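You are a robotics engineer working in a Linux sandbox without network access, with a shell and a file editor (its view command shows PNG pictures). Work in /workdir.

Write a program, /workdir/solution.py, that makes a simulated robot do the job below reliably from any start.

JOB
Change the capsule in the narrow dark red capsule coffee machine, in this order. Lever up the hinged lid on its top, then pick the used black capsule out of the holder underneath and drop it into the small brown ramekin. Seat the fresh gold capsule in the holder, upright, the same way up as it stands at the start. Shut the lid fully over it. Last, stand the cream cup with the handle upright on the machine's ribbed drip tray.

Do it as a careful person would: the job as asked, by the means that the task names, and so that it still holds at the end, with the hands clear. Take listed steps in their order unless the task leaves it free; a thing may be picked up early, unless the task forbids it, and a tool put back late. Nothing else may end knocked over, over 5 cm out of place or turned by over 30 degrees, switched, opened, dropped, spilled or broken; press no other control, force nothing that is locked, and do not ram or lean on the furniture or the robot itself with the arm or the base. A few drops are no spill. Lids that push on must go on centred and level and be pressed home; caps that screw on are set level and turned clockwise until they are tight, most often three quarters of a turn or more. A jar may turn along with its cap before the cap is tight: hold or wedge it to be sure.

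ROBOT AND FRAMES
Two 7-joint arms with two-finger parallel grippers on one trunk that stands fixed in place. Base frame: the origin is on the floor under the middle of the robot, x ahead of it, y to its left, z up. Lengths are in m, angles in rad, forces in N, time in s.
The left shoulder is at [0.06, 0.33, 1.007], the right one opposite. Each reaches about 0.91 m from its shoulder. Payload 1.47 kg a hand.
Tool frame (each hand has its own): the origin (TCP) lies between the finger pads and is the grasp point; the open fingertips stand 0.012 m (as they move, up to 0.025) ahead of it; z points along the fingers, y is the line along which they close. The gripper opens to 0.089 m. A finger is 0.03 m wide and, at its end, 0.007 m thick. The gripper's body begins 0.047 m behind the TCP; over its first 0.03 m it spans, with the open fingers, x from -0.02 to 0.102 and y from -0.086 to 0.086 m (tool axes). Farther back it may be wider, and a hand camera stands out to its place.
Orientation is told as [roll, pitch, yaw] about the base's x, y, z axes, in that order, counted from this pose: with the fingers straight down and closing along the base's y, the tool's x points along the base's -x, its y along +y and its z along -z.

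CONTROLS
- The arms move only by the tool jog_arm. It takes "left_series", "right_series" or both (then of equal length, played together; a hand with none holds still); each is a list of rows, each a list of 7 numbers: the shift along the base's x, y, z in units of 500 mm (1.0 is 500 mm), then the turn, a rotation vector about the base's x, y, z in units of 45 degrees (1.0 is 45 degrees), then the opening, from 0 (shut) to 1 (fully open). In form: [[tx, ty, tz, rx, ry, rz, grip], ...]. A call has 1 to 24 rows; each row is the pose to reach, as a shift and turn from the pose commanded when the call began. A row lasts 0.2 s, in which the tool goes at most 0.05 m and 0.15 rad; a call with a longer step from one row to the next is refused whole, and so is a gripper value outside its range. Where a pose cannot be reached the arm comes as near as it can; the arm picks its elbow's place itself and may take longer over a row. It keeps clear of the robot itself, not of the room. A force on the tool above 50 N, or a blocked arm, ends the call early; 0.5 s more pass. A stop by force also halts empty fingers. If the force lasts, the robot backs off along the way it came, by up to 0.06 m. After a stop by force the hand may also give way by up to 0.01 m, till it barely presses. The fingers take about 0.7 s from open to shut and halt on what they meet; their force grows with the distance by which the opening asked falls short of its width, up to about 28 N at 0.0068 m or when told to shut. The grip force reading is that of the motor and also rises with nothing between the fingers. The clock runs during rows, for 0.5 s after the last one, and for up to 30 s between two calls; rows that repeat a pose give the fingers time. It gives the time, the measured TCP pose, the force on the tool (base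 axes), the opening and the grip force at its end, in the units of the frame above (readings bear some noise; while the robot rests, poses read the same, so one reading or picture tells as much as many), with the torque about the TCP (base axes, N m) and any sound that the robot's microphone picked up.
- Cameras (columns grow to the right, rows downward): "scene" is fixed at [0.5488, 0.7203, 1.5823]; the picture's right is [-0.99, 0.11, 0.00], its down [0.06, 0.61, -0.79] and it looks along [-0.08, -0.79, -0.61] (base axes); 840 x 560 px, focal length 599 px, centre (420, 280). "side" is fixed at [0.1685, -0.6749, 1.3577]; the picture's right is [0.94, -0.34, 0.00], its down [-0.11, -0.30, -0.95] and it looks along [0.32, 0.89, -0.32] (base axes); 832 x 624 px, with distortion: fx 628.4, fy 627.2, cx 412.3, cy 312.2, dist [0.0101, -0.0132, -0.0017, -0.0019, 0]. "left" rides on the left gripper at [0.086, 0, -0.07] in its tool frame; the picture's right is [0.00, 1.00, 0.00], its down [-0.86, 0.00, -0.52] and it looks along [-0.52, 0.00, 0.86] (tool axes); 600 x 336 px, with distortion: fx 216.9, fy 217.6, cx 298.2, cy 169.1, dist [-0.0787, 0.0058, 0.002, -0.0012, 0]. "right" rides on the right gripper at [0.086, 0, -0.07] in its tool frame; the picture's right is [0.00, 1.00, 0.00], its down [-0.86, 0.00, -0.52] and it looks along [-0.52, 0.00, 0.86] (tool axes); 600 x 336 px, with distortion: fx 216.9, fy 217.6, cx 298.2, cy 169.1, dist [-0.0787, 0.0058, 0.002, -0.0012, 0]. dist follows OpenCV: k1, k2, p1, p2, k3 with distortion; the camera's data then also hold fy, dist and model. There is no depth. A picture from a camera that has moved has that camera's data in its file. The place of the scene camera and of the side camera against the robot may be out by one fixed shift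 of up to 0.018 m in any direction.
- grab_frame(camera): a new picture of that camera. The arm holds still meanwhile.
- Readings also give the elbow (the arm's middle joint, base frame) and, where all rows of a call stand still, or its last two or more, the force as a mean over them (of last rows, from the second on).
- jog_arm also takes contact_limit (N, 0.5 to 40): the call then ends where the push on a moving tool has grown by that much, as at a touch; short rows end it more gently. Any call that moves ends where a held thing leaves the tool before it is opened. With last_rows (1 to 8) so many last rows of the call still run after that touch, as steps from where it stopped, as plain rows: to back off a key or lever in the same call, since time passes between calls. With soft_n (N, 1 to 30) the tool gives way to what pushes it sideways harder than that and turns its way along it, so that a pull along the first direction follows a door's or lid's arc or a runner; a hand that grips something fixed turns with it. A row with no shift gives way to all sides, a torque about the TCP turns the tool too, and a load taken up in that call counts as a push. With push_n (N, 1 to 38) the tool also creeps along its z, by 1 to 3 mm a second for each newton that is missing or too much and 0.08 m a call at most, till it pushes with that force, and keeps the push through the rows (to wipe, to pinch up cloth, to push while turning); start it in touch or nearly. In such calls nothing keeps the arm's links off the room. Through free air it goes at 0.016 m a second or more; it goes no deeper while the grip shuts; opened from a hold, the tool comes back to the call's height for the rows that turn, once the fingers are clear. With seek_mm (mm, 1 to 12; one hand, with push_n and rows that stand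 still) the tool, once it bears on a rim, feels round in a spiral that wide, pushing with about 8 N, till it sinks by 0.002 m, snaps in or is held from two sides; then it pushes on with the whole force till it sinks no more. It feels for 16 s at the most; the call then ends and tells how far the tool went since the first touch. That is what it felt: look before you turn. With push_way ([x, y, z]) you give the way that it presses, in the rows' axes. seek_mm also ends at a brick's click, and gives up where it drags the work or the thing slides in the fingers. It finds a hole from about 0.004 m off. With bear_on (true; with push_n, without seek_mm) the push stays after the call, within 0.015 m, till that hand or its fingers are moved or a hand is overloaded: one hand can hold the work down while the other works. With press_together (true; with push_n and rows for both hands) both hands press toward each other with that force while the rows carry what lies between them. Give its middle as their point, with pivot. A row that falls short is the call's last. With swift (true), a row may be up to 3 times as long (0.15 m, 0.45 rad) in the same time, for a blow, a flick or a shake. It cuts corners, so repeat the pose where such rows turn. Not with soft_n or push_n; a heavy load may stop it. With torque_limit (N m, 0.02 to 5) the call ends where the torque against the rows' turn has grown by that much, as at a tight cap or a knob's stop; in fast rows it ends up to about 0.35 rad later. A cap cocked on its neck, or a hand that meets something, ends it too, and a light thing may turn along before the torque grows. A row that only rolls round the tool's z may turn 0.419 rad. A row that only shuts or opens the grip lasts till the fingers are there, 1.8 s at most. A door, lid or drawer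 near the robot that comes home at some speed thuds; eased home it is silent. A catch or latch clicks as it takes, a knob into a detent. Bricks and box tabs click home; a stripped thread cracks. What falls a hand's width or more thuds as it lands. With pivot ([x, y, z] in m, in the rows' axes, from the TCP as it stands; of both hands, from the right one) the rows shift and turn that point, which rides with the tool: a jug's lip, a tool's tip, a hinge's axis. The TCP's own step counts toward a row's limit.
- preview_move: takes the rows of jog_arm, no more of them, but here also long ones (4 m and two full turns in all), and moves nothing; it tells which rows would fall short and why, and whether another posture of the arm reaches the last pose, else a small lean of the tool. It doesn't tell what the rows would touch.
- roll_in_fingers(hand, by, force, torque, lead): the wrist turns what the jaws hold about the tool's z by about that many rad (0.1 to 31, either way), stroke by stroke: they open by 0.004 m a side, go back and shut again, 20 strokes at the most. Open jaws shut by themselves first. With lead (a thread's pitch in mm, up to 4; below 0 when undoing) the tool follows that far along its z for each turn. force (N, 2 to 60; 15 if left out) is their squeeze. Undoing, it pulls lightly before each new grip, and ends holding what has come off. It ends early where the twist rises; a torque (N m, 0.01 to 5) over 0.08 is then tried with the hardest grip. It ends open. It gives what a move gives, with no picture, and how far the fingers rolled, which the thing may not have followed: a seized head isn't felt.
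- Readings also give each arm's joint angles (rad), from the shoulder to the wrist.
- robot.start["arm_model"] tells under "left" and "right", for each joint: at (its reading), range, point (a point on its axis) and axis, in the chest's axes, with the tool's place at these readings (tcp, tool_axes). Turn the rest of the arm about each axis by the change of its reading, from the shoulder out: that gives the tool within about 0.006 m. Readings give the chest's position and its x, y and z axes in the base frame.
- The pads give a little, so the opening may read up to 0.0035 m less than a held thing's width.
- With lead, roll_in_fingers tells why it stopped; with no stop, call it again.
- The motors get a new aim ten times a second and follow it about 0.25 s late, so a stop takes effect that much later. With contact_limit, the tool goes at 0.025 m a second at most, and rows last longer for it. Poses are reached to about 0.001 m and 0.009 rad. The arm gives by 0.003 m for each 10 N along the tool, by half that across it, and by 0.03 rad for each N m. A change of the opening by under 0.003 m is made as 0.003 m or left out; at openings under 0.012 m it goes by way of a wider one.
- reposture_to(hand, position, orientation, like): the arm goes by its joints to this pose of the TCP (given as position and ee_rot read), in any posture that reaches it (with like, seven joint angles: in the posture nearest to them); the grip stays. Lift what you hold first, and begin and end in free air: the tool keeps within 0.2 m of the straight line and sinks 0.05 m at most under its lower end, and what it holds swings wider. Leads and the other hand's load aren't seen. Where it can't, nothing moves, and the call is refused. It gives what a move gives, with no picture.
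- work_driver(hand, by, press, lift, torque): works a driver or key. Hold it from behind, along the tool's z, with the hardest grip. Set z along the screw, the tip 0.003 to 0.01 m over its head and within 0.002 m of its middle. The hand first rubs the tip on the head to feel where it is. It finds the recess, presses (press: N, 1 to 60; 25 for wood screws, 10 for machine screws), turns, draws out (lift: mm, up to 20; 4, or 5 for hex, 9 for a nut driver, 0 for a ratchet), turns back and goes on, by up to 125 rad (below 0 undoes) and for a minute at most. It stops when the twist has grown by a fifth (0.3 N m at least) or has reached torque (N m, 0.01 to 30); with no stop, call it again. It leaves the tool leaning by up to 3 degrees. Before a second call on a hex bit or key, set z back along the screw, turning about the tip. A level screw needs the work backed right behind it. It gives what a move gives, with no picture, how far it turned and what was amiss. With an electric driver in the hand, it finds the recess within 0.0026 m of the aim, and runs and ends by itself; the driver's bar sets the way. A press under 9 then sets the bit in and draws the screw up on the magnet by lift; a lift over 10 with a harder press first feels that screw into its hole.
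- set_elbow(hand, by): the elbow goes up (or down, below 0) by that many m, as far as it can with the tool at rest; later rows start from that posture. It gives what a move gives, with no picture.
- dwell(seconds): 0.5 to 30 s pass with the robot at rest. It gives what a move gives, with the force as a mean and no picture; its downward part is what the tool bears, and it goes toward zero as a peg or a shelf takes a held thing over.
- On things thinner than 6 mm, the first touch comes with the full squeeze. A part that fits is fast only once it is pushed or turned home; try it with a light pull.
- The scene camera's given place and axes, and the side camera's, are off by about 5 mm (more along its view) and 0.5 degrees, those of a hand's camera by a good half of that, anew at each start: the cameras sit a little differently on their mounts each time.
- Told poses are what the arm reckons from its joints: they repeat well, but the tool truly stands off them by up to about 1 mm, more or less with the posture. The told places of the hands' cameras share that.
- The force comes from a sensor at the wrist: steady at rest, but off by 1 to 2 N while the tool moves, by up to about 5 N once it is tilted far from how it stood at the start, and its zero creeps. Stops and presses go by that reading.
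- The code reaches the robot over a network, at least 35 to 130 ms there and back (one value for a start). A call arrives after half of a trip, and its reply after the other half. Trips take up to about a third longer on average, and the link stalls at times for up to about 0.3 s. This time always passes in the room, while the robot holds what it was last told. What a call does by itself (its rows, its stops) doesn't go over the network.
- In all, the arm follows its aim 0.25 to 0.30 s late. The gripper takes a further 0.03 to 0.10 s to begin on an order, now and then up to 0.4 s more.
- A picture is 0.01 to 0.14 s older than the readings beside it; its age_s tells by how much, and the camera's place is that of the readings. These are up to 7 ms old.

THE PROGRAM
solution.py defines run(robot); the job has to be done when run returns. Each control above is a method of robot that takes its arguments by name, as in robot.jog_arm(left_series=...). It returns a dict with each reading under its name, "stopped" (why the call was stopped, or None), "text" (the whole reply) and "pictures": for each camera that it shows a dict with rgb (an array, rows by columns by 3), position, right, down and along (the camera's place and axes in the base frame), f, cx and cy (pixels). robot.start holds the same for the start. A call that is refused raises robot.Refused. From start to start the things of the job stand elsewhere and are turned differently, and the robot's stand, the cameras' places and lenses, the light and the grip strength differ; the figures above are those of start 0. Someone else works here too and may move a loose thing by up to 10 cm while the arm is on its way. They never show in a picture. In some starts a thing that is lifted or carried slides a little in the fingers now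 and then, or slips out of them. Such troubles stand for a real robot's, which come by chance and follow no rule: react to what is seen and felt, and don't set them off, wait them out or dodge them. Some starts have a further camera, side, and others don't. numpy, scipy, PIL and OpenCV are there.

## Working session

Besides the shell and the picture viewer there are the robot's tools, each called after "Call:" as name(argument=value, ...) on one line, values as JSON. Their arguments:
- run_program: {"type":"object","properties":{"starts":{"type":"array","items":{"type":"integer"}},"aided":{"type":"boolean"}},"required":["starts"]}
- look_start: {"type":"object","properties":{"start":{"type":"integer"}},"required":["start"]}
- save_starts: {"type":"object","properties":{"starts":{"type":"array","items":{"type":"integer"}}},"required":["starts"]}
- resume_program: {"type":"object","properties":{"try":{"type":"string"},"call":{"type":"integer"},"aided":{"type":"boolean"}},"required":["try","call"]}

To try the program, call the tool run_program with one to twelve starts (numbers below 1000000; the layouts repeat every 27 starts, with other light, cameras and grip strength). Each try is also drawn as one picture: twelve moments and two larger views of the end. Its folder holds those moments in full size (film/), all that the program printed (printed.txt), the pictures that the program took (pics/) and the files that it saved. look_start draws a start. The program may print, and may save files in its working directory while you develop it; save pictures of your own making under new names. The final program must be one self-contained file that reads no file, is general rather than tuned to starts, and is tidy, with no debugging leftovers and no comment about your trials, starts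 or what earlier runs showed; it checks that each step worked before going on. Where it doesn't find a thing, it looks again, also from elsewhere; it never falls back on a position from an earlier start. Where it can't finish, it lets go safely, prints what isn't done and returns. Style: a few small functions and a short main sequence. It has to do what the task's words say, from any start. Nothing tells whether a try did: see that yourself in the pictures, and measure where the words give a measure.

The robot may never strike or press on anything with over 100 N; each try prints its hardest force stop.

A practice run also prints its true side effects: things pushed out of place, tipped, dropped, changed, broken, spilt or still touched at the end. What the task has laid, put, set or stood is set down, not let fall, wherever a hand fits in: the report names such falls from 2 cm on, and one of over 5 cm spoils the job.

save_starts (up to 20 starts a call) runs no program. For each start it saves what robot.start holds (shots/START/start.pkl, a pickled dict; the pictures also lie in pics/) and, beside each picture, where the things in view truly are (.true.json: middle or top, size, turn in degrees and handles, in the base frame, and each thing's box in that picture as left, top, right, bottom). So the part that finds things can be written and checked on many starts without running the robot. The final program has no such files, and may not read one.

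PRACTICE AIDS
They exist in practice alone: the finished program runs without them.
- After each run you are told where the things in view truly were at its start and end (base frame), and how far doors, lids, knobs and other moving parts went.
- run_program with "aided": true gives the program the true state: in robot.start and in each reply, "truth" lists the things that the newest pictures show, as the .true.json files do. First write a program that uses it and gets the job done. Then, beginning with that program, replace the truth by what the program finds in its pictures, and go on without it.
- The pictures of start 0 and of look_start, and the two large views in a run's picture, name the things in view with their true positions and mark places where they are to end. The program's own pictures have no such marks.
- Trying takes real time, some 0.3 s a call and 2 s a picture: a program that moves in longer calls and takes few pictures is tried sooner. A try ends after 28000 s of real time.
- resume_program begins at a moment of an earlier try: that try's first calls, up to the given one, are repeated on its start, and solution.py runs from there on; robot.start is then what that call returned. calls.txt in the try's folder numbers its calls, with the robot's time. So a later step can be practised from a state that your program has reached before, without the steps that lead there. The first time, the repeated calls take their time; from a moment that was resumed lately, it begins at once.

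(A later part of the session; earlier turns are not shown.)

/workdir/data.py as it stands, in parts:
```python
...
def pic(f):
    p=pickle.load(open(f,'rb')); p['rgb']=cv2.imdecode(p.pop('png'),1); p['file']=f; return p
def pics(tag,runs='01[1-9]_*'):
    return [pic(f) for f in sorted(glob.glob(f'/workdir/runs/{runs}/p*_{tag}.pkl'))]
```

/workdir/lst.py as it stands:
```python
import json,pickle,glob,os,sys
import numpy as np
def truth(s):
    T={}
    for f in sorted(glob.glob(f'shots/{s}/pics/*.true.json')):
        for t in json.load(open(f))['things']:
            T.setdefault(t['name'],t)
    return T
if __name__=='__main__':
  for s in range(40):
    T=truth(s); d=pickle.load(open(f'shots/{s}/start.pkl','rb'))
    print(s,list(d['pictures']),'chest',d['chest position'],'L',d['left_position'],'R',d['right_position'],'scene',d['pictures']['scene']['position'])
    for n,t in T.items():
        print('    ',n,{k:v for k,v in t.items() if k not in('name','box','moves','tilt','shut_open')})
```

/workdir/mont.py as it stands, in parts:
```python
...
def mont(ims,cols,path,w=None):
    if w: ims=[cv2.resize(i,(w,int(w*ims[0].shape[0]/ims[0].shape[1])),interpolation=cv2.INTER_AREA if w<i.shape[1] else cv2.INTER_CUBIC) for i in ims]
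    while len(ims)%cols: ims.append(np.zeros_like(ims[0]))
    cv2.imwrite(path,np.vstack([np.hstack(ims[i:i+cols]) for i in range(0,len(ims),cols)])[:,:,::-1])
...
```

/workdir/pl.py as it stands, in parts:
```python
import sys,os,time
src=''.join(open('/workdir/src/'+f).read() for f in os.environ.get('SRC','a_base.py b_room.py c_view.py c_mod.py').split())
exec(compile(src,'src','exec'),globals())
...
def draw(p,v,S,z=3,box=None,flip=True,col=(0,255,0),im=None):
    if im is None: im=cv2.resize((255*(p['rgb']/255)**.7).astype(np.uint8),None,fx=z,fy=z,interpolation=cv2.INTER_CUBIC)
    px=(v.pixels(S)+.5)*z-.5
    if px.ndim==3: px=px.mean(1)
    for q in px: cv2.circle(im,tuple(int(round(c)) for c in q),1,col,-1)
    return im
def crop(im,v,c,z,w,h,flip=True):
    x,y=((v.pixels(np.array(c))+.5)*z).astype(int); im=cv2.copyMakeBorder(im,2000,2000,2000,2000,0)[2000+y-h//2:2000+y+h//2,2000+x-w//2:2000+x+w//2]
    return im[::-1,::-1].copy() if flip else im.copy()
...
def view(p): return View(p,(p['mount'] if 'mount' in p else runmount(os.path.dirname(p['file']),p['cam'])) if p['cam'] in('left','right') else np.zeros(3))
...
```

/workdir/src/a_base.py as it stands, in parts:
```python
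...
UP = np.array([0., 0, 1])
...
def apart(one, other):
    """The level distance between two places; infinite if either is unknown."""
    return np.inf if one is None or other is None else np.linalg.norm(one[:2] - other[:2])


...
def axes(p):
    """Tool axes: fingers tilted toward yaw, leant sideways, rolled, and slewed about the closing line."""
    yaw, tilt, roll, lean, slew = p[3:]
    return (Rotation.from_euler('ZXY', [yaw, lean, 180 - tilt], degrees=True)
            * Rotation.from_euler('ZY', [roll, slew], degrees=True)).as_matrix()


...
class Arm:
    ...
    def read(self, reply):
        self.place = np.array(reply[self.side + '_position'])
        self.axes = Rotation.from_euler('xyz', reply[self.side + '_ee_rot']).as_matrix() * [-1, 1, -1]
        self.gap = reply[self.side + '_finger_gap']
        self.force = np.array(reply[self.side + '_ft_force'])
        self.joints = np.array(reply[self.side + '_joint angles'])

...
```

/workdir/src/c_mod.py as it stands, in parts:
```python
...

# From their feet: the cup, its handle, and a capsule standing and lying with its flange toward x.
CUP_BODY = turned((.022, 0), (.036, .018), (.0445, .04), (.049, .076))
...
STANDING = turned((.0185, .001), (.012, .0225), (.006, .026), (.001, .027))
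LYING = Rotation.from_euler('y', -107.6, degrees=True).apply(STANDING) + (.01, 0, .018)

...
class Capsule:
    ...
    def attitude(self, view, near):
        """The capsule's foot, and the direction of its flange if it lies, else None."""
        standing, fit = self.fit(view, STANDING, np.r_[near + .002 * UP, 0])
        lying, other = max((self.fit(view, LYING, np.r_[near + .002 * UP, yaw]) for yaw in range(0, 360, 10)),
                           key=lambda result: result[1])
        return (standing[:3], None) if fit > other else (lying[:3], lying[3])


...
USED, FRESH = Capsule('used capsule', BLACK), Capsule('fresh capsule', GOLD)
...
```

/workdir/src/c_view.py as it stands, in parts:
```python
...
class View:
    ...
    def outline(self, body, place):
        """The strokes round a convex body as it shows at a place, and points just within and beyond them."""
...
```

```bash
cd /workdir && cat data.py tr.py mont.py; sed -n 60,185p runs/016_start23/log.txt | cut -c1-230
```

```text
import pickle,glob,cv2,numpy as np
def pic(f):
    p=pickle.load(open(f,'rb')); p['rgb']=cv2.imdecode(p.pop('png'),1); p['file']=f; return p
def pics(tag,runs='01[1-9]_*'):
    return [pic(f) for f in sorted(glob.glob(f'/workdir/runs/{runs}/p*_{tag}.pkl'))]
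import numpy as np,json,glob,pickle
from lst import truth
def toward(y): return np.array([np.cos(np.radians(y)),np.sin(np.radians(y)),0])
def things(T):
    o={}
    if 'capsule holder' in T:
        t=T['capsule holder']; o['machine']=np.r_[t['top'][:2],t['yaw']+90]
    elif 'capsule machine lid' in T:
        t=T['capsule machine lid']; yaw=np.degrees(np.arctan2(t['axis'][1],t['axis'][0]))-90; o['machine']=np.r_[(np.array(t['pivot'])-.043*toward(yaw))[:2],yaw]
    if 'capsule machine lid' in T:
        t=T['capsule machine lid']; o['lid']=t['now']
    if 'ramekin' in T: o['ramekin']=np.r_[T['ramekin']['centre'][:2],T['ramekin']['foot_top_z'][0]]
    if 'breakfast cup' in T:
        t=T['breakfast cup']; o['handle']=t['yaw']; o['cup']=np.r_[t['centre'][:2],t['foot_top_z'][0]]-.0165*toward(t['yaw'])
    for k,n in(('gold','gold'),('gold','coffee capsule'),('used','used'),('dish','capsule dish')):
        if n in T: t=T[n]; o[k]=np.r_[t['centre'][:2],t['foot_top_z'][0]]; o[k+'_tilt']=t['tilt']
    return o
import pickle,cv2,numpy as np,sys
def mont(ims,cols,path,w=None):
    if w: ims=[cv2.resize(i,(w,int(w*ims[0].shape[0]/ims[0].shape[1])),interpolation=cv2.INTER_AREA if w<i.shape[1] else cv2.INTER_CUBIC) for i in ims]
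    while len(ims)%cols: ims.append(np.zeros_like(ims[0]))
    cv2.imwrite(path,np.vstack([np.hstack(ims[i:i+cols]) for i in range(0,len(ims),cols)])[:,:,::-1])
def load(s): return pickle.load(open(f'/workdir/shots/{s}/start.pkl','rb'))
60 101.4 jog r find<look_round [ 0.6729 -0.0465  1.0297] F [-0.6  0.7  0.3] o 0 g 0.0887 q [ 0.   0.6  0.6  1.3 -0.4  1.2 -2.6]   
61 pic 11 right find<look_round 
    LOC ramekin 1 err [2.7 0.2] 0.41
62 102.9 jog r withdraw<look_into_holder [ 0.5836 -0.0479  1.0592] F [-0.9  0.4 -0.2] o 0 g 0.0887 q [-0.1  0.2  0.7  1.6 -0.3  1.1 -2.6]   
64 106.4 jog r withdraw<look_into_holder [ 0.3307 -0.2801  1.2504] F [-0.5  0.2 -0.1] o 0 g 0.0887 q [-0.3 -0.5  0.3  1.6  0.1  2.  -2.9]   
66 110.2 jog l look_into_holder<remove_used_capsule [0.7034 0.0914 1.1758] F [-0.1  0.2  0.5] o 1 g 0.0887 q [ 0.6  0.4 -0.3  1.1 -0.1  1.2 -2.8]   
67 pic 12 left look_into_holder<remove_used_capsule 
    FIT holder err [-1.  -0.5] -0.4 0.4
    HOLDER used capsule
68 111.7 jog l take_from_holder<remove_used_capsule [0.734  0.0912 1.1268] F [-0.2  0.1  0.1] o 1 g 0.0405 q [ 0.6  0.5 -0.3  1.1 -0.   1.1 -2.8]   
69 113.8 jog l touch<take_from_holder [0.7338 0.0911 1.1069] F [-0.6  0.6  1.2] o 1 g 0.0405 q [ 0.6  0.5 -0.3  1.2 -0.   1.  -2.8] STOP 7 (left hand): touch  
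70 114.6 jog l take_from_holder<remove_used_capsule [0.734  0.0913 1.1076] F [-0.2  0.5  0.4] o 1 g 0.0405 q [ 0.6  0.5 -0.3  1.2 -0.   1.  -2.8]   
71 115.8 jog l fingers<grip [0.734  0.0913 1.1079] F [-0.2  0.4  0.5] o 1 g 0.0243 q [ 0.6  0.5 -0.3  1.2 -0.   1.  -2.8]   used[0.737,0.091,1.079]/0/180.0
72 119.2 jog l take_from_holder<remove_used_capsule [0.6399 0.0905 1.135 ] F [0.  0.1 0.4] o 1 g 0.0243 q [ 0.7  0.2 -0.3  1.6 -0.2  1.  -2.6]   used[0.643,0.091,1.105]/0/180.0
74 123.5 jog l drop_in_ramekin<remove_used_capsule [ 0.7035 -0.0352  0.9488] F [-0.2  0.1  0.8] o 1 g 0.0 q [ 0.6  0.7 -0.1  1.1 -0.   0.9 -2.8] STOP 18 (left hand): the held thing left the tool  amekin[0.719,-0.034,0.881]/0/-154.
    STUCK the left arm was stopped on its way (stopped in row 18 (left hand): the held thing left the tool; the commanded pose is now the measured one)
75 125.1 jog l let_go [ 0.6832 -0.0298  1.0038] F [-0.4  0.2 -0.1] o 1 g 0.0 q [ 0.6  0.6 -0.1  1.2 -0.1  1.  -2.8]   used[0.57,-0.078,0.873]/180/29.0
76 127.1 jog l withdraw<let_go [ 0.5856 -0.0292  1.0588] F [-0.1  0.1  0.5] o 1 g 0.0 q [ 0.7  0.3 -0.1  1.5 -0.1  1.  -2.7]   
78 130.3 jog l withdraw<let_go [0.3298 0.2798 1.2487] F [-0.2  0.2  0.2] o 0 g 0.0 q [ 0.6 -0.5 -0.2  1.6 -0.1  2.  -2.5]   
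79 132.5 jog l survey<look_round [0.3296 0.28   1.2497] F [0.5 0.  0. ] o 1 g 0.0887 q [ 0.6 -0.5 -0.2  1.6 -0.1  2.  -2.5]   
80 pic 13 left survey<look_round 
81 pic 14 right survey<look_round 
82 pic 15 scene survey<look_round 
    AFAR err [-4.5 -3.5] 0.0
    LOC dish 3 err [-6.  -2.6] 0.55
    LOC cup 3 err [-3.7  3.1] 0.4
    LOC ramekin 3 err [-9.9 -7.3] 0.56
84 142.3 jog l look_into_holder<remove_used_capsule [0.7042 0.0911 1.1773] F [-0.8  0.3  1.7] o 1 g 0.0887 q [ 0.6  0.4 -0.2  1.1 -0.1  1.2 -2.7]   
85 pic 16 left look_into_holder<remove_used_capsule 
    FIT holder err [-1.   0.5] -0.4 0.37
    HOLDER None
86 144.7 jog l withdraw<find [0.5865 0.0914 1.174 ] F [-0.2  0.2  0.9] o 0 g 0.0887 q [ 0.7  0.  -0.2  1.6 -0.3  1.1 -2.6]   
88 147.9 jog l withdraw<find [0.3304 0.2801 1.249 ] F [0.3 0.  0.2] o 0 g 0.0887 q [ 0.6 -0.5 -0.3  1.6 -0.1  2.  -2.5]   
91 152.3 jog r find<lies_in_ramekin [ 0.6842 -0.0382  1.03  ] F [-0.9  0.7 -0.5] o 0 g 0.0887 q [ 0.1  0.6  0.6  1.2 -0.5  1.2 -2.6]   
92 pic 17 right find<lies_in_ramekin 
    LOC ramekin 1 err [1.7 0.1] 0.43
    SHOWS used capsule False 0.0
    LOC used capsule 3 err [ 4.8 -6.4] 1.13
95 155.1 jog r find<remove_used_capsule [ 0.6001 -0.0795  0.9716] F [-0.6 -0.5 -0.5] o 0 g 0.0887 q [-0.1  0.5  0.6  1.5 -0.3  1.3 -2.7]   
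96 pic 18 right find<remove_used_capsule 
    LOC used capsule 1 err [1.9 4.6] 1.0
    ATT used capsule err [8.4 1.6] None {'centre': [0.57, -0.078, 0.873], 'yaw': 29.0, 'tilt': 180, 'foot_top_z': [0.86, 0.887]}
98 157.9 jog r pick_up<remove_used_capsule [ 0.5767 -0.0754  0.9301] F [-1.2  0.9  0.5] o 0 g 0.0395 q [-0.   0.2  0.6  2.1 -0.8  0.5 -2. ]   
99 pic 19 right pick_up<remove_used_capsule 
    SHOWS used capsule True 1.0
100 159.9 jog r touch<pick_up [ 0.5775 -0.076   0.9145] F [-0.7  0.5 -0.4] o 0 g 0.0395 q [-0.   0.2  0.6  2.1 -0.8  0.5 -1.9] STOP 6 (right hand): touch  used[0.57,-0.077,0.873]/180/29.0
101 160.7 jog r pick_up<remove_used_capsule [ 0.5772 -0.076   0.9167] F [-1.   0.7 -0.6] o 0 g 0.0395 q [-0.   0.2  0.6  2.1 -0.8  0.5 -1.9]   
102 162.0 jog r fingers<grip [ 0.577  -0.0758  0.9169] F [-0.6  0.9 -0.3] o 0 g 0.0 q [-0.   0.2  0.6  2.1 -0.8  0.5 -1.9]   
    STUCK the fingers have missed
103 163.6 jog r let_go [ 0.5467 -0.0735  0.9681] F [-0.4  0.3 -0.3] o 0 g 0.0 q [-0.1  0.   0.6  2.2 -0.6  0.6 -2.1]   
104 164.9 jog r withdraw<let_go [ 0.5466 -0.074   1.0604] F [-0.7 -0.4 -0.3] o 0 g 0.0 q [-0.  -0.1  0.6  2.  -0.4  0.8 -2.3]   
106 167.5 jog r withdraw<let_go [ 0.3293 -0.2796  1.25  ] F [-0.2 -0.3 -0.6] o 0 g 0.0 q [-0.1 -0.5  0.1  1.6  0.1  2.  -2.8]   
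107 168.7 jog l survey<look_round [0.3306 0.3796 1.2491] F [ 0.4 -0.3  0. ] o 1 g 0.0887 q [ 0.6 -0.6 -0.4  1.6 -0.2  2.  -2.7]   
108 170.7 jog r survey<look_round [ 0.3298 -0.1807  1.2498] F [-0.6 -0.3 -0.3] o 0 g 0.0887 q [-0.  -0.4  0.3  1.6  0.1  2.  -2.5]   
109 pic 20 left survey<look_round 
110 pic 21 right survey<look_round 
111 pic 22 scene survey<look_round 
    AFAR err [-4.5 -1. ] 0.0
    LOC dish 3 err [-5.  -2.6] 0.4
    LOC cup 3 err [-12.8  -3.8] 0.47
    LOC ramekin 3 err [-5.8  0.6] 0.32
112 177.3 jog r withdraw<look_into_holder [ 0.3298 -0.1806  1.2498] F [-0.6 -0.3 -0.1] o 0 g 0.0887 q [-0.  -0.4  0.3  1.6  0.1  2.  -2.5]   
114 178.6 jog r withdraw<look_into_holder [ 0.3294 -0.2802  1.2497] F [-0.5  0.1 -0.5] o 0 g 0.0887 q [-0.  -0.5  0.1  1.6  0.1  2.  -2.8]   
116 181.9 jog l look_into_holder<remove_used_capsule [0.7052 0.0912 1.1737] F [-0.3  0.2  0.7] o 1 g 0.0887 q [ 0.6  0.4 -0.3  1.1 -0.   1.1 -2.8]   
117 pic 23 left look_into_holder<remove_used_capsule 
    FIT holder err [-0.5  0. ] 0.0 0.37
    HOLDER None
118 183.7 jog l withdraw<find [0.5865 0.091  1.1745] F [-0.3  0.6  0.7] o 1 g 0.0887 q [ 0.8 -0.  -0.3  1.6 -0.3  1.1 -2.6]   
120 186.4 jog l withdraw<find [0.3306 0.2804 1.2493] F [0.  0.5 0.1] o 1 g 0.0887 q [ 0.8 -0.5 -0.3  1.6 -0.2  2.  -2.5]   
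123 190.6 jog r find<lies_in_ramekin [ 0.6961 -0.0384  1.0296] F [-0.9  0.3 -0.2] o 0 g 0.0887 q [ 0.2  0.6  0.3  1.1 -0.3  1.2 -2.7]   
124 pic 24 right find<lies_in_ramekin 
    LOC ramekin 1 err [1.7 1.1] 0.42
    SHOWS used capsule False 0.0
    LOC used capsule 3 err [ 3.5 -7. ] 1.12
127 193.8 jog r find<remove_used_capsule [ 0.5985 -0.0795  0.971 ] F [-0.4  0.2 -0.6] o 0 g 0.0887 q [ 0.1  0.4  0.4  1.5 -0.2  1.2 -2.8]   
128 pic 25 right find<remove_used_capsule 
    LOC used capsule 1 err [2.5 3. ] 1.0
    ATT used capsule err [9.  2.5] None {'centre': [0.57, -0.077, 0.873], 'yaw': 29.0, 'tilt': 180, 'foot_top_z': [0.86, 0.887]}
130 197.6 jog r pick_up<remove_used_capsule [ 0.5772 -0.0744  0.9286] F [-0.7  0.5 -0.5] o 0 g 0.0395 q [ 0.2  0.2  0.3  2.1 -0.7  0.5 -2. ]   
131 pic 26 right pick_up<remove_used_capsule 
    SHOWS used capsule True 1.0
132 199.6 jog r touch<pick_up [ 0.5766 -0.0745  0.9143] F [-1.   0.6  0.1] o 0 g 0.0395 q [ 0.2  0.2  0.3  2.1 -0.7  0.5 -2. ] STOP 6 (right hand): touch  used[0.57,-0.077,0.874]/178/29.0
133 200.4 jog r pick_up<remove_used_capsule [ 0.5764 -0.0745  0.9162] F [-1.   0.1 -0.5] o 0 g 0.0395 q [ 0.2  0.2  0.3  2.1 -0.7  0.5 -2. ]   used[0.57,-0.076,0.873]/180/29.0
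134 201.6 jog r fingers<grip [ 0.5765 -0.0747  0.9164] F [-0.7  0.1 -0.5] o 0 g 0.0 q [ 0.2  0.2  0.3  2.1 -0.7  0.5 -2. ]   
    STUCK the fingers have missed
135 203.2 jog r let_go [ 0.5463 -0.0728  0.9679] F [-0.8  0.3 -0.8] o 0 g 0.0 q [ 0.2  0.   0.4  2.2 -0.6  0.6 -2.1]   
136 204.6 jog r withdraw<let_go [ 0.5469 -0.0733  1.0605] F [-1.   0.4  0. ] o 1 g 0.0 q [ 0.2 -0.1  0.4  2.  -0.4  0.8 -2.3]   
138 207.2 jog r withdraw<let_go [ 0.3307 -0.2801  1.2497] F [-0.3  0.  -0.8] o 1 g 0.0 q [ 0.2 -0.5  0.   1.6 -0.   2.  -2.7]   
139 209.2 jog l survey<look_round [0.3301 0.1807 1.2494] F [ 0.2  0.1 -0.3] o 1 g 0.0887 q [ 0.8 -0.4 -0.2  1.6 -0.1  1.9 -2.3]   
140 211.2 jog r survey<look_round [ 0.3307 -0.3796  1.2499] F [-1.  -0.3 -0.3] o 0 g 0.0887 q [ 0.1 -0.5 -0.2  1.6 -0.1  2.  -2.9]   
141 pic 27 left survey<look_round 
142 pic 28 right survey<look_round 
143 pic 29 scene survey<look_round 
    AFAR err [-4.5 -1. ] 2.0
    LOC dish 3 err [-6.5 -2. ] 0.54
    LOC cup 3 err [-2.4  1.3] 0.41
    LOC ramekin 3 err [-10.5  -7. ] 0.54
144 218.8 jog r withdraw<look_into_holder [ 0.3307 -0.3797  1.2499] F [-0.3 -0.3 -0.4] o 0 g 0.0887 q [ 0.1 -0.5 -0.2  1.6 -0.1  2.  -2.9]   
146 220.2 jog r withdraw<look_into_holder [ 0.3305 -0.28    1.2496] F [ 0.2 -0.4 -0.5] o 0 g 0.0887 q [ 0.2 -0.5  0.   1.6  0.   2.  -2.7]   
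148 223.7 jog l look_into_holder<remove_used_capsule [0.7048 0.0909 1.176 ] F [-0.2  0.6  0.3] o 0 g 0.0887 q [ 0.6  0.4 -0.3  1.1 -0.1  1.2 -2.8]   
149 pic 30 left look_into_holder<remove_used_capsule 
    FIT holder err [-1.5 -0.5] -0.8 0.39
    HOLDER None
150 226.1 jog l withdraw<find [0.586  0.093  1.1739] F [-0.4  0.4  0.1] o 1 g 0.0887 q [ 0.8 -0.  -0.3  1.6 -0.3  1.1 -2.5]   
152 228.8 jog l withdraw<find [0.3307 0.2806 1.2488] F [ 0.   0.3 -0.3] o 1 g 0.0887 q [ 0.8 -0.5 -0.3  1.6 -0.2  2.  -2.5]   
155 232.3 jog r find<lies_in_ramekin [ 0.6972 -0.0362  1.0304] F [-0.3  0.3  0.3] o 0 g 0.0887 q [ 0.4  0.6  0.2  1.1 -0.2  1.2 -2.8]   
156 pic 31 right find<lies_in_ramekin 
    LOC ramekin 1 err [2.7 0.1] 0.44
    SHOWS used capsule False 0.0
    LOC used capsule 3 err [ 2.3 -3.4] 1.21
159 234.7 jog r find<remove_used_capsule [ 0.5972 -0.0741  0.9717] F [-0.2 -0.2  0.2] o 0 g 0.0887 q [ 0.3  0.4  0.2  1.5 -0.1  1.2 -2.8]   
160 pic 32 right find<remove_used_capsule 
    LOC used capsule 1 err [1.3 2.6] 1.0
    ATT used capsule err [8.3 2.6] None {'centre': [0.57, -0.076, 0.873], 'yaw': 29.0, 'tilt': 180, 'foot_top_z': [0.86, 0.887]}
162 237.7 jog r pick_up<remove_used_capsule [ 0.577  -0.0731  0.9295] F [-1.2  0.7 -0.1] o 0 g 0.0401 q [ 0.4  0.2  0.2  2.1 -0.7  0.5 -2. ]   
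163 pic 33 right pick_up<remove_used_capsule 
    SHOWS used capsule True 1.0
164 239.9 jog r touch<pick_up [ 0.5768 -0.0735  0.9032] F [-0.4  0.1 -0.2] o 0 g 0.0401 q [ 0.4  0.2  0.1  2.1 -0.7  0.5 -2. ]   used[0.57,-0.075,0.873]/180/29.0
165 240.9 jog r fingers<grip [ 0.5769 -0.0737  0.9033] F [-0.4  0.4 -0.1] o 0 g 0.0352 q [ 0.4  0.2  0.1  2.1 -0.7  0.5 -2. ]   used[0.57,-0.073,0.874]/179/31.0
166 241.9 jog r pick_up<remove_used_capsule [ 0.5773 -0.0729  0.9182] F [-0.9  0.4 -0.4] o 0 g 0.0352 q [ 0.4  0.2  0.1  2.1 -0.7  0.5 -2. ]   used[0.57,-0.073,0.889]/179/31.0
168 244.4 jog r drop_in_ramekin<remove_used_capsule [ 0.7259 -0.0344  0.9495] F [-1.1  0.5 -0.7] o 0 g 0.0352 q [ 0.3  0.7  0.2  1.1 -0.4  1.  -2.4]   amekin[0.728,-0.033,0.881]/0/-154.0 used[0.712,-0.033,0.922]/163/30.0
169 pic 34 right drop_in_ramekin<remove_used_capsule 
    LOC ramekin 1 err [ 1.7 -0. ] 0.29
170 246.7 jog r touch<drop_in_ramekin [ 0.7341 -0.0343  0.9241] F [-0.9  0.4  0. ] o 0 g 0.0352 q [ 0.3  0.8  0.2  1.1 -0.4  1.  -2.4]   used[0.72,-0.033,0.897]/163/29.0
171 pic 35 right drop_in_ramekin<remove_used_capsule used[0.72,-0.033,0.897]/163/30.0
    SHOWS ramekin True 0.28
```

```bash
cd /workdir && sed -n 60,135p runs/016_start16/log.txt | cut -c1-200 | grep -v "withdraw\|survey"; grep -n "pic" runs/016_start5/log.txt | sed -n 15,30p | cut -c1-100
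```

```text
    LOC cup 3 err [5.5 0.1] 0.42
    LOC ramekin 3 err [-1.8  1. ] 0.56
60 100.7 jog r look_into_holder<remove_used_capsule [ 0.5974 -0.3982  1.1763] F [-0.4  0.2  0.1] o 1 g 0.089 q [ 0.5 -0.1 -0.4  1.7 -0.4  1.2 -2.2]   
61 pic 11 right look_into_holder<remove_used_capsule 
    FIT holder err [-1.   1.5] 0.2 0.45
    HOLDER used capsule
62 102.8 jog r take_from_holder<remove_used_capsule [ 0.6191 -0.4191  1.127 ] F [-0.4  0.   0.2] o 0 g 0.04 q [ 0.4 -0.  -0.5  1.8 -0.4  1.  -2.2]   
63 104.9 jog r touch<take_from_holder [ 0.619  -0.4202  1.1075] F [-0.8  0.   0.8] o 0 g 0.04 q [ 0.4 -0.  -0.5  1.8 -0.4  1.  -2.2] STOP 7 (right hand): touch  ne lid78.6
64 106.5 jog r take_from_holder<remove_used_capsule [ 0.6191 -0.4202  1.1087] F [-0.4  0.1 -0.1] o 0 g 0.04 q [ 0.4 -0.  -0.5  1.8 -0.4  1.  -2.2]   
65 107.8 jog r fingers<grip [ 0.6191 -0.4202  1.1086] F [-0.3  0.1 -0.1] o 0 g 0.024 q [ 0.4 -0.  -0.5  1.8 -0.4  1.  -2.2]   used[0.621,-0.422,1.079]/0/135.0
66 109.0 jog r take_from_holder<remove_used_capsule [ 0.6094 -0.4097  1.1358] F [-0.5  0.4  0.1] o 1 g 0.0 q [ 0.4 -0.  -0.4  1.8 -0.4  1.1 -2.2] STOP 5 (right hand): the held thing left the tool  use
    STUCK the right arm was stopped on its way (stopped in row 5 (right hand): the held thing left the tool; the commanded pose is now the measured one)
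67 110.7 jog r let_go [ 0.588 -0.389  1.188] F [-0.2  0.   0. ] o 0 g 0.0 q [ 0.5 -0.1 -0.4  1.7 -0.4  1.2 -2.2]   
    AFAR err [-6.   0.5] -1.0
    LOC dish 3 err [13.4  4.8] 0.48
    LOC cup 3 err [1.8 1. ] 0.42
    LOC ramekin 3 err [-2.   0.6] 0.58
76 126.7 jog r look_into_holder<remove_used_capsule [ 0.5975 -0.3995  1.1762] F [-0.4  0.1  0. ] o 0 g 0.089 q [ 0.5 -0.1 -0.5  1.7 -0.4  1.2 -2.2]   
77 pic 15 right look_into_holder<remove_used_capsule 
    FIT holder err [-1.   1.5] -0.1 0.46
    HOLDER used capsule
78 128.2 jog r take_from_holder<remove_used_capsule [ 0.6186 -0.4215  1.1286] F [-0.7 -0.2  0.2] o 1 g 0.04 q [ 0.5 -0.  -0.5  1.8 -0.4  1.  -2.3]   
79 130.2 jog r touch<take_from_holder [ 0.6181 -0.4202  1.1077] F [-0.6 -0.1  1. ] o 1 g 0.04 q [ 0.4 -0.  -0.5  1.8 -0.4  1.  -2.2] STOP 7 (right hand): touch  
80 131.8 jog r take_from_holder<remove_used_capsule [ 0.6192 -0.4204  1.1075] F [-0.5 -0.1  0.4] o 1 g 0.04 q [ 0.4 -0.  -0.5  1.8 -0.4  1.  -2.2]   
81 132.9 jog r fingers<grip [ 0.619  -0.4206  1.1079] F [-0.3  0.1  0.5] o 1 g 0.0243 q [ 0.4 -0.  -0.5  1.8 -0.4  1.  -2.2]   used[0.621,-0.423,1.079]/0/134.0
82 135.5 jog r take_from_holder<remove_used_capsule [ 0.5529 -0.3535  1.1339] F [-0.1  0.1 -0.1] o 1 g 0.0 q [ 0.5 -0.2 -0.3  1.9 -0.5  1.2 -2. ] STOP 10 (right hand): the held thing left the tool ['h
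    STUCK the right arm was stopped on its way (stopped in row 10 (right hand): the held thing left the tool; the commanded pose is now the measured one)
83 137.1 jog r let_go [ 0.5312 -0.3323  1.1858] F [-0.5 -0.1 -0.1] o 1 g 0.0 q [ 0.5 -0.3 -0.3  1.8 -0.5  1.3 -2. ]   used[0.5,-0.344,0.872]/109/155.0
    AFAR err [-6.  3.] -1.0
    LOC dish 3 err [13.4  4.6] 0.47
    LOC cup 3 err [0.4 3.3] 0.39
    LOC ramekin 3 err [-2.   0.7] 0.53
96 154.5 jog r look_into_holder<remove_used_capsule [ 0.5978 -0.3986  1.1761] F [-0.6  0.   0. ] o 0 g 0.089 q [ 0.5 -0.1 -0.4  1.7 -0.4  1.2 -2.2]   
97 pic 19 right look_into_holder<remove_used_capsule 
    FIT holder err [-1.   1.5] -0.1 0.45
    HOLDER None
100 158.2 jog r find<lies_in_ramekin [ 0.4366 -0.443   1.0228] F [-0.3 -0.4  0.4] o 1 g 0.089 q [ 0.4 -0.1 -0.7  1.9 -0.   1.5 -2.9]   
101 pic 20 right find<lies_in_ramekin 
    LOC ramekin 1 err [0.8 1.1] 0.38
    SHOWS used capsule False 0.0
    LOC used capsule 3 err [14.8  8.3] 0.8
104 161.0 jog r find<remove_used_capsule [ 0.5143 -0.3354  0.9743] F [-0.3 -0.4  0.3] o 1 g 0.089 q [ 0.5 -0.3 -0.5  2.3 -0.3  0.8 -2.6]   
105 pic 21 right find<remove_used_capsule 
    LOC used capsule 1 err [ 4.2 -0.9] 0.75
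    ATT used capsule err [1.7 2.1] 20.0 {'centre': [0.5, -0.344, 0.872], 'yaw': 155.0, 'tilt': 109, 'foot_top_z': [0.846, 0.899]}
107 163.9 jog r pick_up<remove_used_capsule [ 0.4901 -0.3458  0.9158] F [-0.3 -0.3  0. ] o 1 g 0.048 q [ 1.2 -0.8 -1.3  2.5 -0.9  0.8 -2.9]   
108 pic 22 right pick_up<remove_used_capsule 
    SHOWS used capsule True 0.94
109 166.6 jog r touch<pick_up [ 0.49   -0.346   0.8869] F [-0.5 -0.6  0.3] o 1 g 0.0483 q [ 1.3 -0.7 -1.4  2.5 -1.   0.7 -2.9] STOP 8 (right hand): touch  
110 167.4 jog r pick_up<remove_used_capsule [ 0.4897 -0.346   0.8889] F [-0.6 -0.3 -0.2] o 1 g 0.0483 q [ 1.3 -0.7 -1.3  2.5 -1.   0.7 -2.9]   
111 168.9 jog r fingers<grip [ 0.4899 -0.346   0.8891] F [-0.5 -0.3 -0.3] o 1 g 0.0349 q [ 1.3 -0.7 -1.3  2.5 -1.   0.7 -2.9]   used[0.499,-0.343,0.872]/109/155.0
112 170.0 jog r pick_up<remove_used_capsule [ 0.4897 -0.346   0.9044] F [-0.3 -0.5 -0.3] o 1 g 0.0349 q [ 1.2 -0.8 -1.3  2.5 -0.9  0.8 -2.9]   used[0.499,-0.343,0.888]/109/155.0
114 173.3 jog r drop_in_ramekin<remove_used_capsule [ 0.3864 -0.4106  0.9534] F [-0.6 -0.1 -0.1] o 0 g 0.0349 q [ 0.6 -0.8 -0.6  2.7 -0.9  1.1 -1.9]   used[0.393,-0.418,0.937]/111/93.0
115 pic 23 right drop_in_ramekin<remove_used_capsule used[0.394,-0.418,0.937]/111/93.0
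    LOC ramekin 1 err [ 0.8 -1.7] 0.39
116 176.6 jog r touch<drop_in_ramekin [ 0.3871 -0.4132  0.9095] F [-0.1 -0.5  0. ] o 0 g 0.0349 q [ 0.6 -0.8 -0.7  2.8 -0.9  0.9 -1.8]   used[0.394,-0.421,0.893]/111/93.0
117 pic 24 right drop_in_ramekin<remove_used_capsule 
    SHOWS ramekin True 0.25
118 177.7 jog r fingers<release [ 0.387  -0.4135  0.9101] F [-0.1 -0.9  1.1] o 0 g 0.0397 q [ 0.6 -0.8 -0.7  2.8 -0.9  0.9 -1.8]   amekin[0.393,-0.419,0.881]/0/-111.0 used[0.4,-0.426,0.876]/109/92.0
119 179.3 jog r drop_in_ramekin<remove_used_capsule [ 0.3865 -0.4101  1.0039] F [-0.5  0.  -1.1] o 0 g 0.039 q [ 0.6 -0.9 -0.6  2.6 -0.8  1.2 -1.9]   amekin[0.393,-0.416,0.975]/0/-111.0 used[0.401,-0.
122 181.7 jog r find<lies_in_ramekin [ 0.4374 -0.4439  1.0222] F [-0.5 -0.6  0. ] o 0 g 0.0883 q [ 1.2 -0.4 -1.3  1.9 -0.3  1.6 -2.6]   amekin[0.366,-0.41,0.881]/0/-103.0 used[0.354,-0.41,0.876]/108/-
81:78 pic 15 left survey<look_round 
82:79 pic 16 right survey<look_round 
83:80 pic 17 scene survey<look_round 
89:83 pic 18 left look_into_holder<seat_fresh_capsule 
96:89 pic 19 left find<seat_fresh_capsule 
99:91 153.2 jog l pick_up<seat_fresh_capsule [0.5591 0.2356 0.9283] F [0.3 0.1 0.4] o 0 g 0.0403 q [
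100:92 pic 20 left pick_up<seat_fresh_capsule 
102:93 155.3 jog l touch<pick_up [0.5589 0.2352 0.9027] F [0.2 0.  0.5] o 0 g 0.0403 q [ 0.8 -0.  -0
104:95 157.6 jog l pick_up<seat_fresh_capsule [0.5588 0.2353 0.9173] F [0.3 0.1 0.4] o 0 g 0.0275 q 
111:102 pic 21 left survey<look_round 
112:103 pic 22 right survey<look_round 
113:104 pic 23 scene survey<look_round 
119:107 pic 24 left look_into_holder<seat_fresh_capsule 
126:113 pic 25 left find<seat_fresh_capsule 
134:119 pic 26 left survey<look_round 
135:120 pic 27 right survey<look_round 
```

```bash
cd /workdir && cat > t_a.py <<'E'
from pl import *
ims=[]
for r,k,key in (('016_start16',21,'used'),('016_start16',22,'used'),('016_start23',18,'used'),('016_start23',19,'used'),('016_start5',25,'gold'),('016_start5',19,'gold'),('016_start16',20,'used'),('016_start23',17,'used')):
    p=pic(glob.glob(f'runs/{r}/p{k:02d}_*.pkl')[0]); v=view(p); t=p['T'][key]; c=np.array(t['centre'])
    im=cv2.resize((255*(p['rgb']/255)**.55).astype(np.uint8),None,fx=3,fy=3,interpolation=cv2.INTER_CUBIC)
    if t['tilt']>90 and t['tilt']<120:
        im=draw(p,v,v.outline(LYING,np.r_[c[:2],.86,t['yaw']+90])[0],im=im)
    ims.append(crop(im,v,c,3,360,360))
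mont(ims,4,'v/a.png')
E
python3 t_a.py
```

```text
(no output)
```

View /workdir/v/a.png

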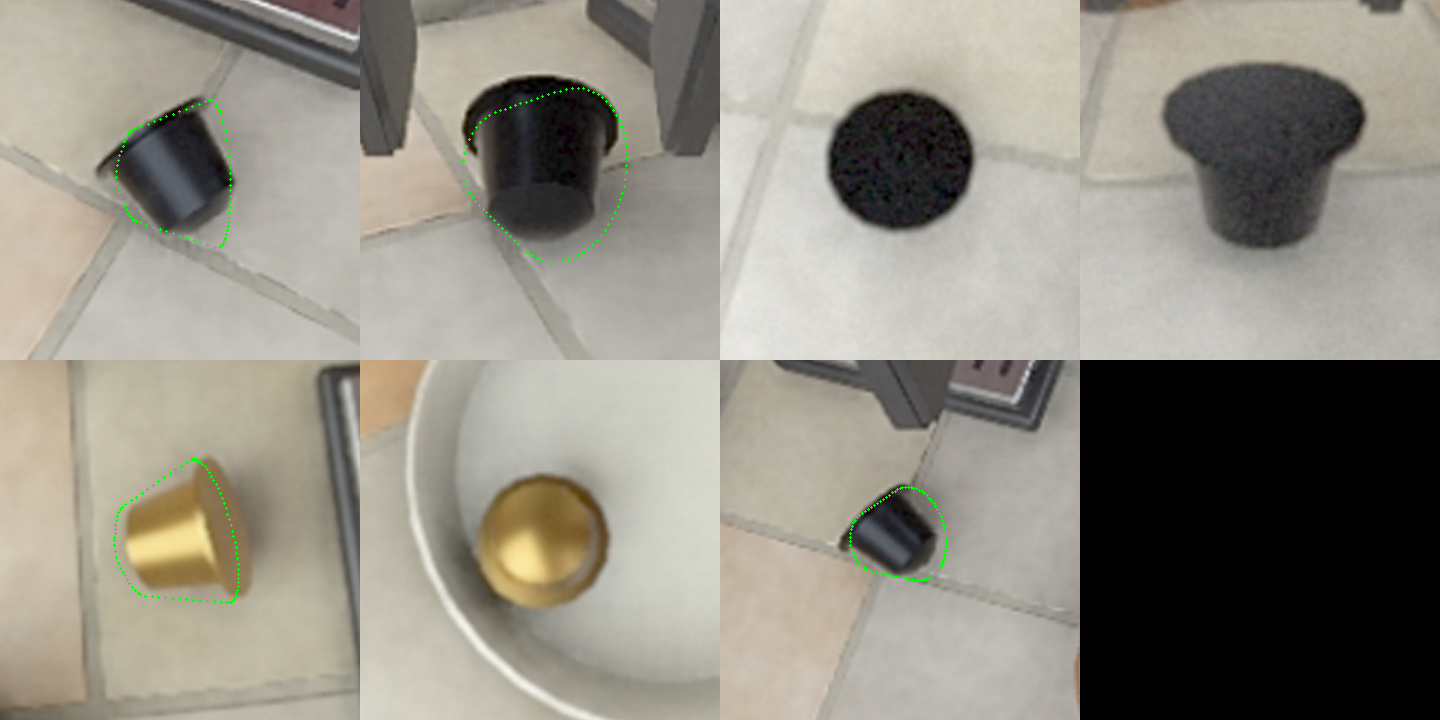

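```bash
cd /workdir && cp -r src old/src_ctx4 && python3 - <<'E'
import re
def sub(f,a,b):
    s=open('src/'+f).read(); assert s.count(a)==1,(f,a,s.count(a)); open('src/'+f,'w').write(s.replace(a,b))
sub('c_mod.py','''# From their feet: the cup, its handle, and a capsule standing and lying with its flange toward x.''','''# From their feet: the cup, its handle, and a capsule standing, upside down and lying with its flange toward x.''')
sub('c_mod.py','''LYING = Rotation''','''INVERTED = .027 * UP - STANDING
LYING = Rotation''')
sub('c_mod.py','''        """The capsule's foot, and the direction of its flange if it lies, else None."""
        standing, fit = self.fit(view, STANDING, np.r_[near + .002 * UP, 0])
        lying, other = max((self.fit(view, LYING, np.r_[near + .002 * UP, yaw]) for yaw in range(0, 360, 10)),
                           key=lambda result: result[1])
        return (standing[:3], None) if fit > other else (lying[:3], lying[3])
''','''        """How the capsule rests: the body that fits best, its foot, and the direction of its flange."""
        guesses = [(STANDING, 0), (INVERTED, 0), *product([LYING], range(0, 360, 10))]
        body, place, _ = max(((body, *self.fit(view, body, np.r_[near + .002 * UP, yaw])) for body, yaw in guesses),
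                             key=lambda result: result[2])
        return body, place[:3], place[3]
''')
E
cat > t_a.py <<'E'
from pl import *
P=pics('find_*','01[56]*')+pics('pick_up_*','01[56]*')+pics('goldv_*','014*')[:4]+pics('gold_*','013*')[:8]
for p in P:
    v=view(p)
    for key,C in(('used',USED),('gold',FRESH)):
        t=p['T'].get(key)
        if not t: continue
        c=np.array(t['centre']); d=c-v.place; dist=np.linalg.norm(d)
        if c[2]>.9 or dist>.23 or d@v.axes[2]/dist<.85 or apart(c,np.array(p['T']['ramekin']['centre']))<.04: continue
        near=np.r_[c[:2]+.003,.862]
        r=[C.fit(v,STANDING,np.r_[near,0]),C.fit(v,INVERTED,np.r_[near,0]),max((C.fit(v,LYING,np.r_[near,y]) for y in range(0,360,10)),key=lambda r:r[1])]
        f=np.array([x[1] for x in r]); k=f.argmax()
        print(p['file'][14:-4],key,t['tilt'],'slant',round(np.degrees(np.arccos(-d[2]/dist))),round(dist,2),f,'SIL'[k],(r[k][0][:2]-c[:2])*1000)
E
python3 t_a.py
```

```text
015_start0/p36_find_left gold 0 slant 6 0.17 [0.81 0.38 0.57] S [0.5 1.5]
015_start0/p44_find_left gold 0 slant 5 0.18 [0.83 0.35 0.55] S [1.  1.5]
015_start0/p52_find_left gold 0 slant 5 0.18 [0.82 0.36 0.54] S [0.5 1.5]
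015_start0/p60_find_left gold 0 slant 5 0.18 [0.85 0.36 0.55] S [0.5 1. ]
015_start0/p66_find_left gold 0 slant 35 0.18 [0.75 0.5  0.63] S [0.5 0. ]
015_start0/p74_find_left gold 0 slant 5 0.18 [0.82 0.34 0.53] S [1. 1.]
015_start0/p82_find_left gold 0 slant 5 0.18 [0.82 0.33 0.55] S [1.  1.5]
015_start16/p19_find_right gold 0 slant 6 0.18 [1.02 0.49 0.65] S [0.5 0. ]
015_start16/p27_find_right gold 0 slant 36 0.19 [0.91 0.57 0.75] S [-1.  1.]
015_start16/p39_find_right gold 0 slant 36 0.19 [0.92 0.59 0.75] S [-0.5  0. ]
015_start16/p47_find_right gold 0 slant 36 0.19 [0.94 0.59 0.74] S [-0.5  0. ]
015_start16/p55_find_right gold 0 slant 36 0.19 [0.93 0.59 0.75] S [-1.  0.]
015_start16/p63_find_right gold 0 slant 36 0.19 [0.93 0.59 0.76] S [-1.  1.]
015_start7/p19_find_left gold 0 slant 7 0.18 [0.92 0.42 0.61] S [-0.5  0. ]
015_start7/p25_find_left gold 0 slant 7 0.17 [0.9 0.4 0.6] S [-0.5  0. ]
015_start7/p33_find_left gold 0 slant 6 0.18 [0.93 0.38 0.6 ] S [-0.5  0. ]
015_start7/p39_find_left gold 0 slant 8 0.18 [0.95 0.38 0.61] S [-1.5  0.5]
015_start7/p47_find_left gold 0 slant 6 0.18 [0.93 0.38 0.6 ] S [-1.  0.]
015_start7/p55_find_left gold 0 slant 6 0.18 [0.92 0.38 0.58] S [-1.  0.]
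015_start7/p63_find_left gold 0 slant 7 0.18 [0.93 0.38 0.59] S [-0.5  0. ]
016_start0/p19_find_left gold 0 slant 5 0.17 [0.81 0.39 0.58] S [0.5 1.5]
016_start12/p19_find_left gold 0 slant 3 0.17 [0.94 0.44 0.61] S [2. 1.]
016_start16/p21_find_right used 109 slant 32 0.18 [0.48 0.42 0.76] L [1.5 2. ]
016_start16/p30_find_right gold 0 slant 6 0.18 [1.01 0.48 0.64] S [0. 0.]
016_start16/p36_find_right gold 0 slant 21 0.18 [0.96 0.53 0.66] S [ 0. -1.]
016_start23/p18_find_right used 180 slant 19 0.17 [0.94 1.08 0.88] I [ 1.  -0.5]
016_start23/p25_find_right used 180 slant 19 0.17 [0.91 1.09 0.88] I [ 1.  -0.5]
016_start23/p32_find_right used 180 slant 19 0.17 [0.92 1.1  0.87] I [0.5 0.5]
016_start23/p41_find_left gold 0 slant 8 0.17 [0.91 0.39 0.54] S [-0.5  0.5]
016_start5/p19_find_left gold 0 slant 4 0.17 [0.99 0.42 0.64] S [1.  0.5]
016_start5/p25_find_left gold 108 slant 4 0.18 [0.36 0.27 0.52] L [2.5 1.5]
016_start5/p30_find_left gold 108 slant 4 0.18 [0.36 0.27 0.52] L [3. 1.]
016_start5/p35_find_left gold 108 slant 4 0.18 [0.36 0.26 0.49] L [3. 1.]
016_start5/p40_find_left gold 108 slant 4 0.18 [0.35 0.28 0.48] L [3. 1.]
016_start5/p45_find_left gold 108 slant 4 0.18 [0.36 0.29 0.52] L [3.5 0. ]
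016_start5/p50_find_left gold 108 slant 4 0.18 [0.35 0.27 0.49] L [3. 1.]
016_start8/p20_find_left gold 0 slant 4 0.17 [0.87 0.38 0.56] S [0.5 0. ]
016_start0/p20_pick_up_left gold 0 slant 57 0.13 [0.46 0.25 0.5 ] L [7.  2.5]
016_start12/p20_pick_up_left gold 0 slant 55 0.13 [0.52 0.29 0.57] L [7.  2.5]
016_start16/p22_pick_up_right used 109 slant 52 0.15 [0.66 0.75 0.86] L [4.5 4.5]
016_start16/p31_pick_up_right gold 0 slant 66 0.19 [0.79 0.51 0.52] S [ 4.  -3.5]
016_start16/p37_pick_up_right gold 0 slant 56 0.14 [0.82 0.43 0.56] S [ 3. -3.]
016_start23/p19_pick_up_right used 180 slant 53 0.12 [0.46 0.74 0.55] I [ 0.5 -0.5]
016_start23/p26_pick_up_right used 180 slant 53 0.12 [0.48 0.71 0.55] I [ 0.  -0.5]
016_start23/p33_pick_up_right used 180 slant 54 0.12 [0.47 0.69 0.52] I [0. 1.]
016_start23/p42_pick_up_left gold 0 slant 59 0.13 [0.47 0.27 0.54] L [8.5 2.5]
016_start5/p20_pick_up_left gold 0 slant 56 0.13 [0.55 0.28 0.56] L [4. 2.]
016_start8/p21_pick_up_left gold 0 slant 55 0.12 [0.53 0.26 0.53] L [4.5 2.5]
014_start1/p04_goldv_open_left gold 0 slant 11 0.18 [0.95 0.43 0.62] S [0.5 0. ]
014_start10/p04_goldv_open_left gold 0 slant 10 0.18 [1.   0.44 0.63] S [ 0.5 -1. ]
014_start11/p04_goldv_open_left gold 0 slant 9 0.18 [0.95 0.46 0.62] S [1. 0.]
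014_start14/p04_goldv_open_left gold 0 slant 9 0.18 [0.98 0.47 0.61] S [1. 1.]
013_start13/p10_gold_left gold 0 slant 50 0.19 [0.58 0.31 0.54] S [ 4. -1.]
013_start13/p11_gold_left gold 0 slant 58 0.13 [0.48 0.27 0.52] L [5.5 1.5]
013_start15/p10_gold_left gold 0 slant 50 0.18 [0.62 0.36 0.56] S [ 6.  -0.5]
013_start15/p11_gold_left gold 0 slant 57 0.13 [0.53 0.31 0.56] L [6.5 3. ]
013_start16/p10_gold_right gold 0 slant 50 0.19 [0.63 0.37 0.56] S [ 2.5 -3. ]
```

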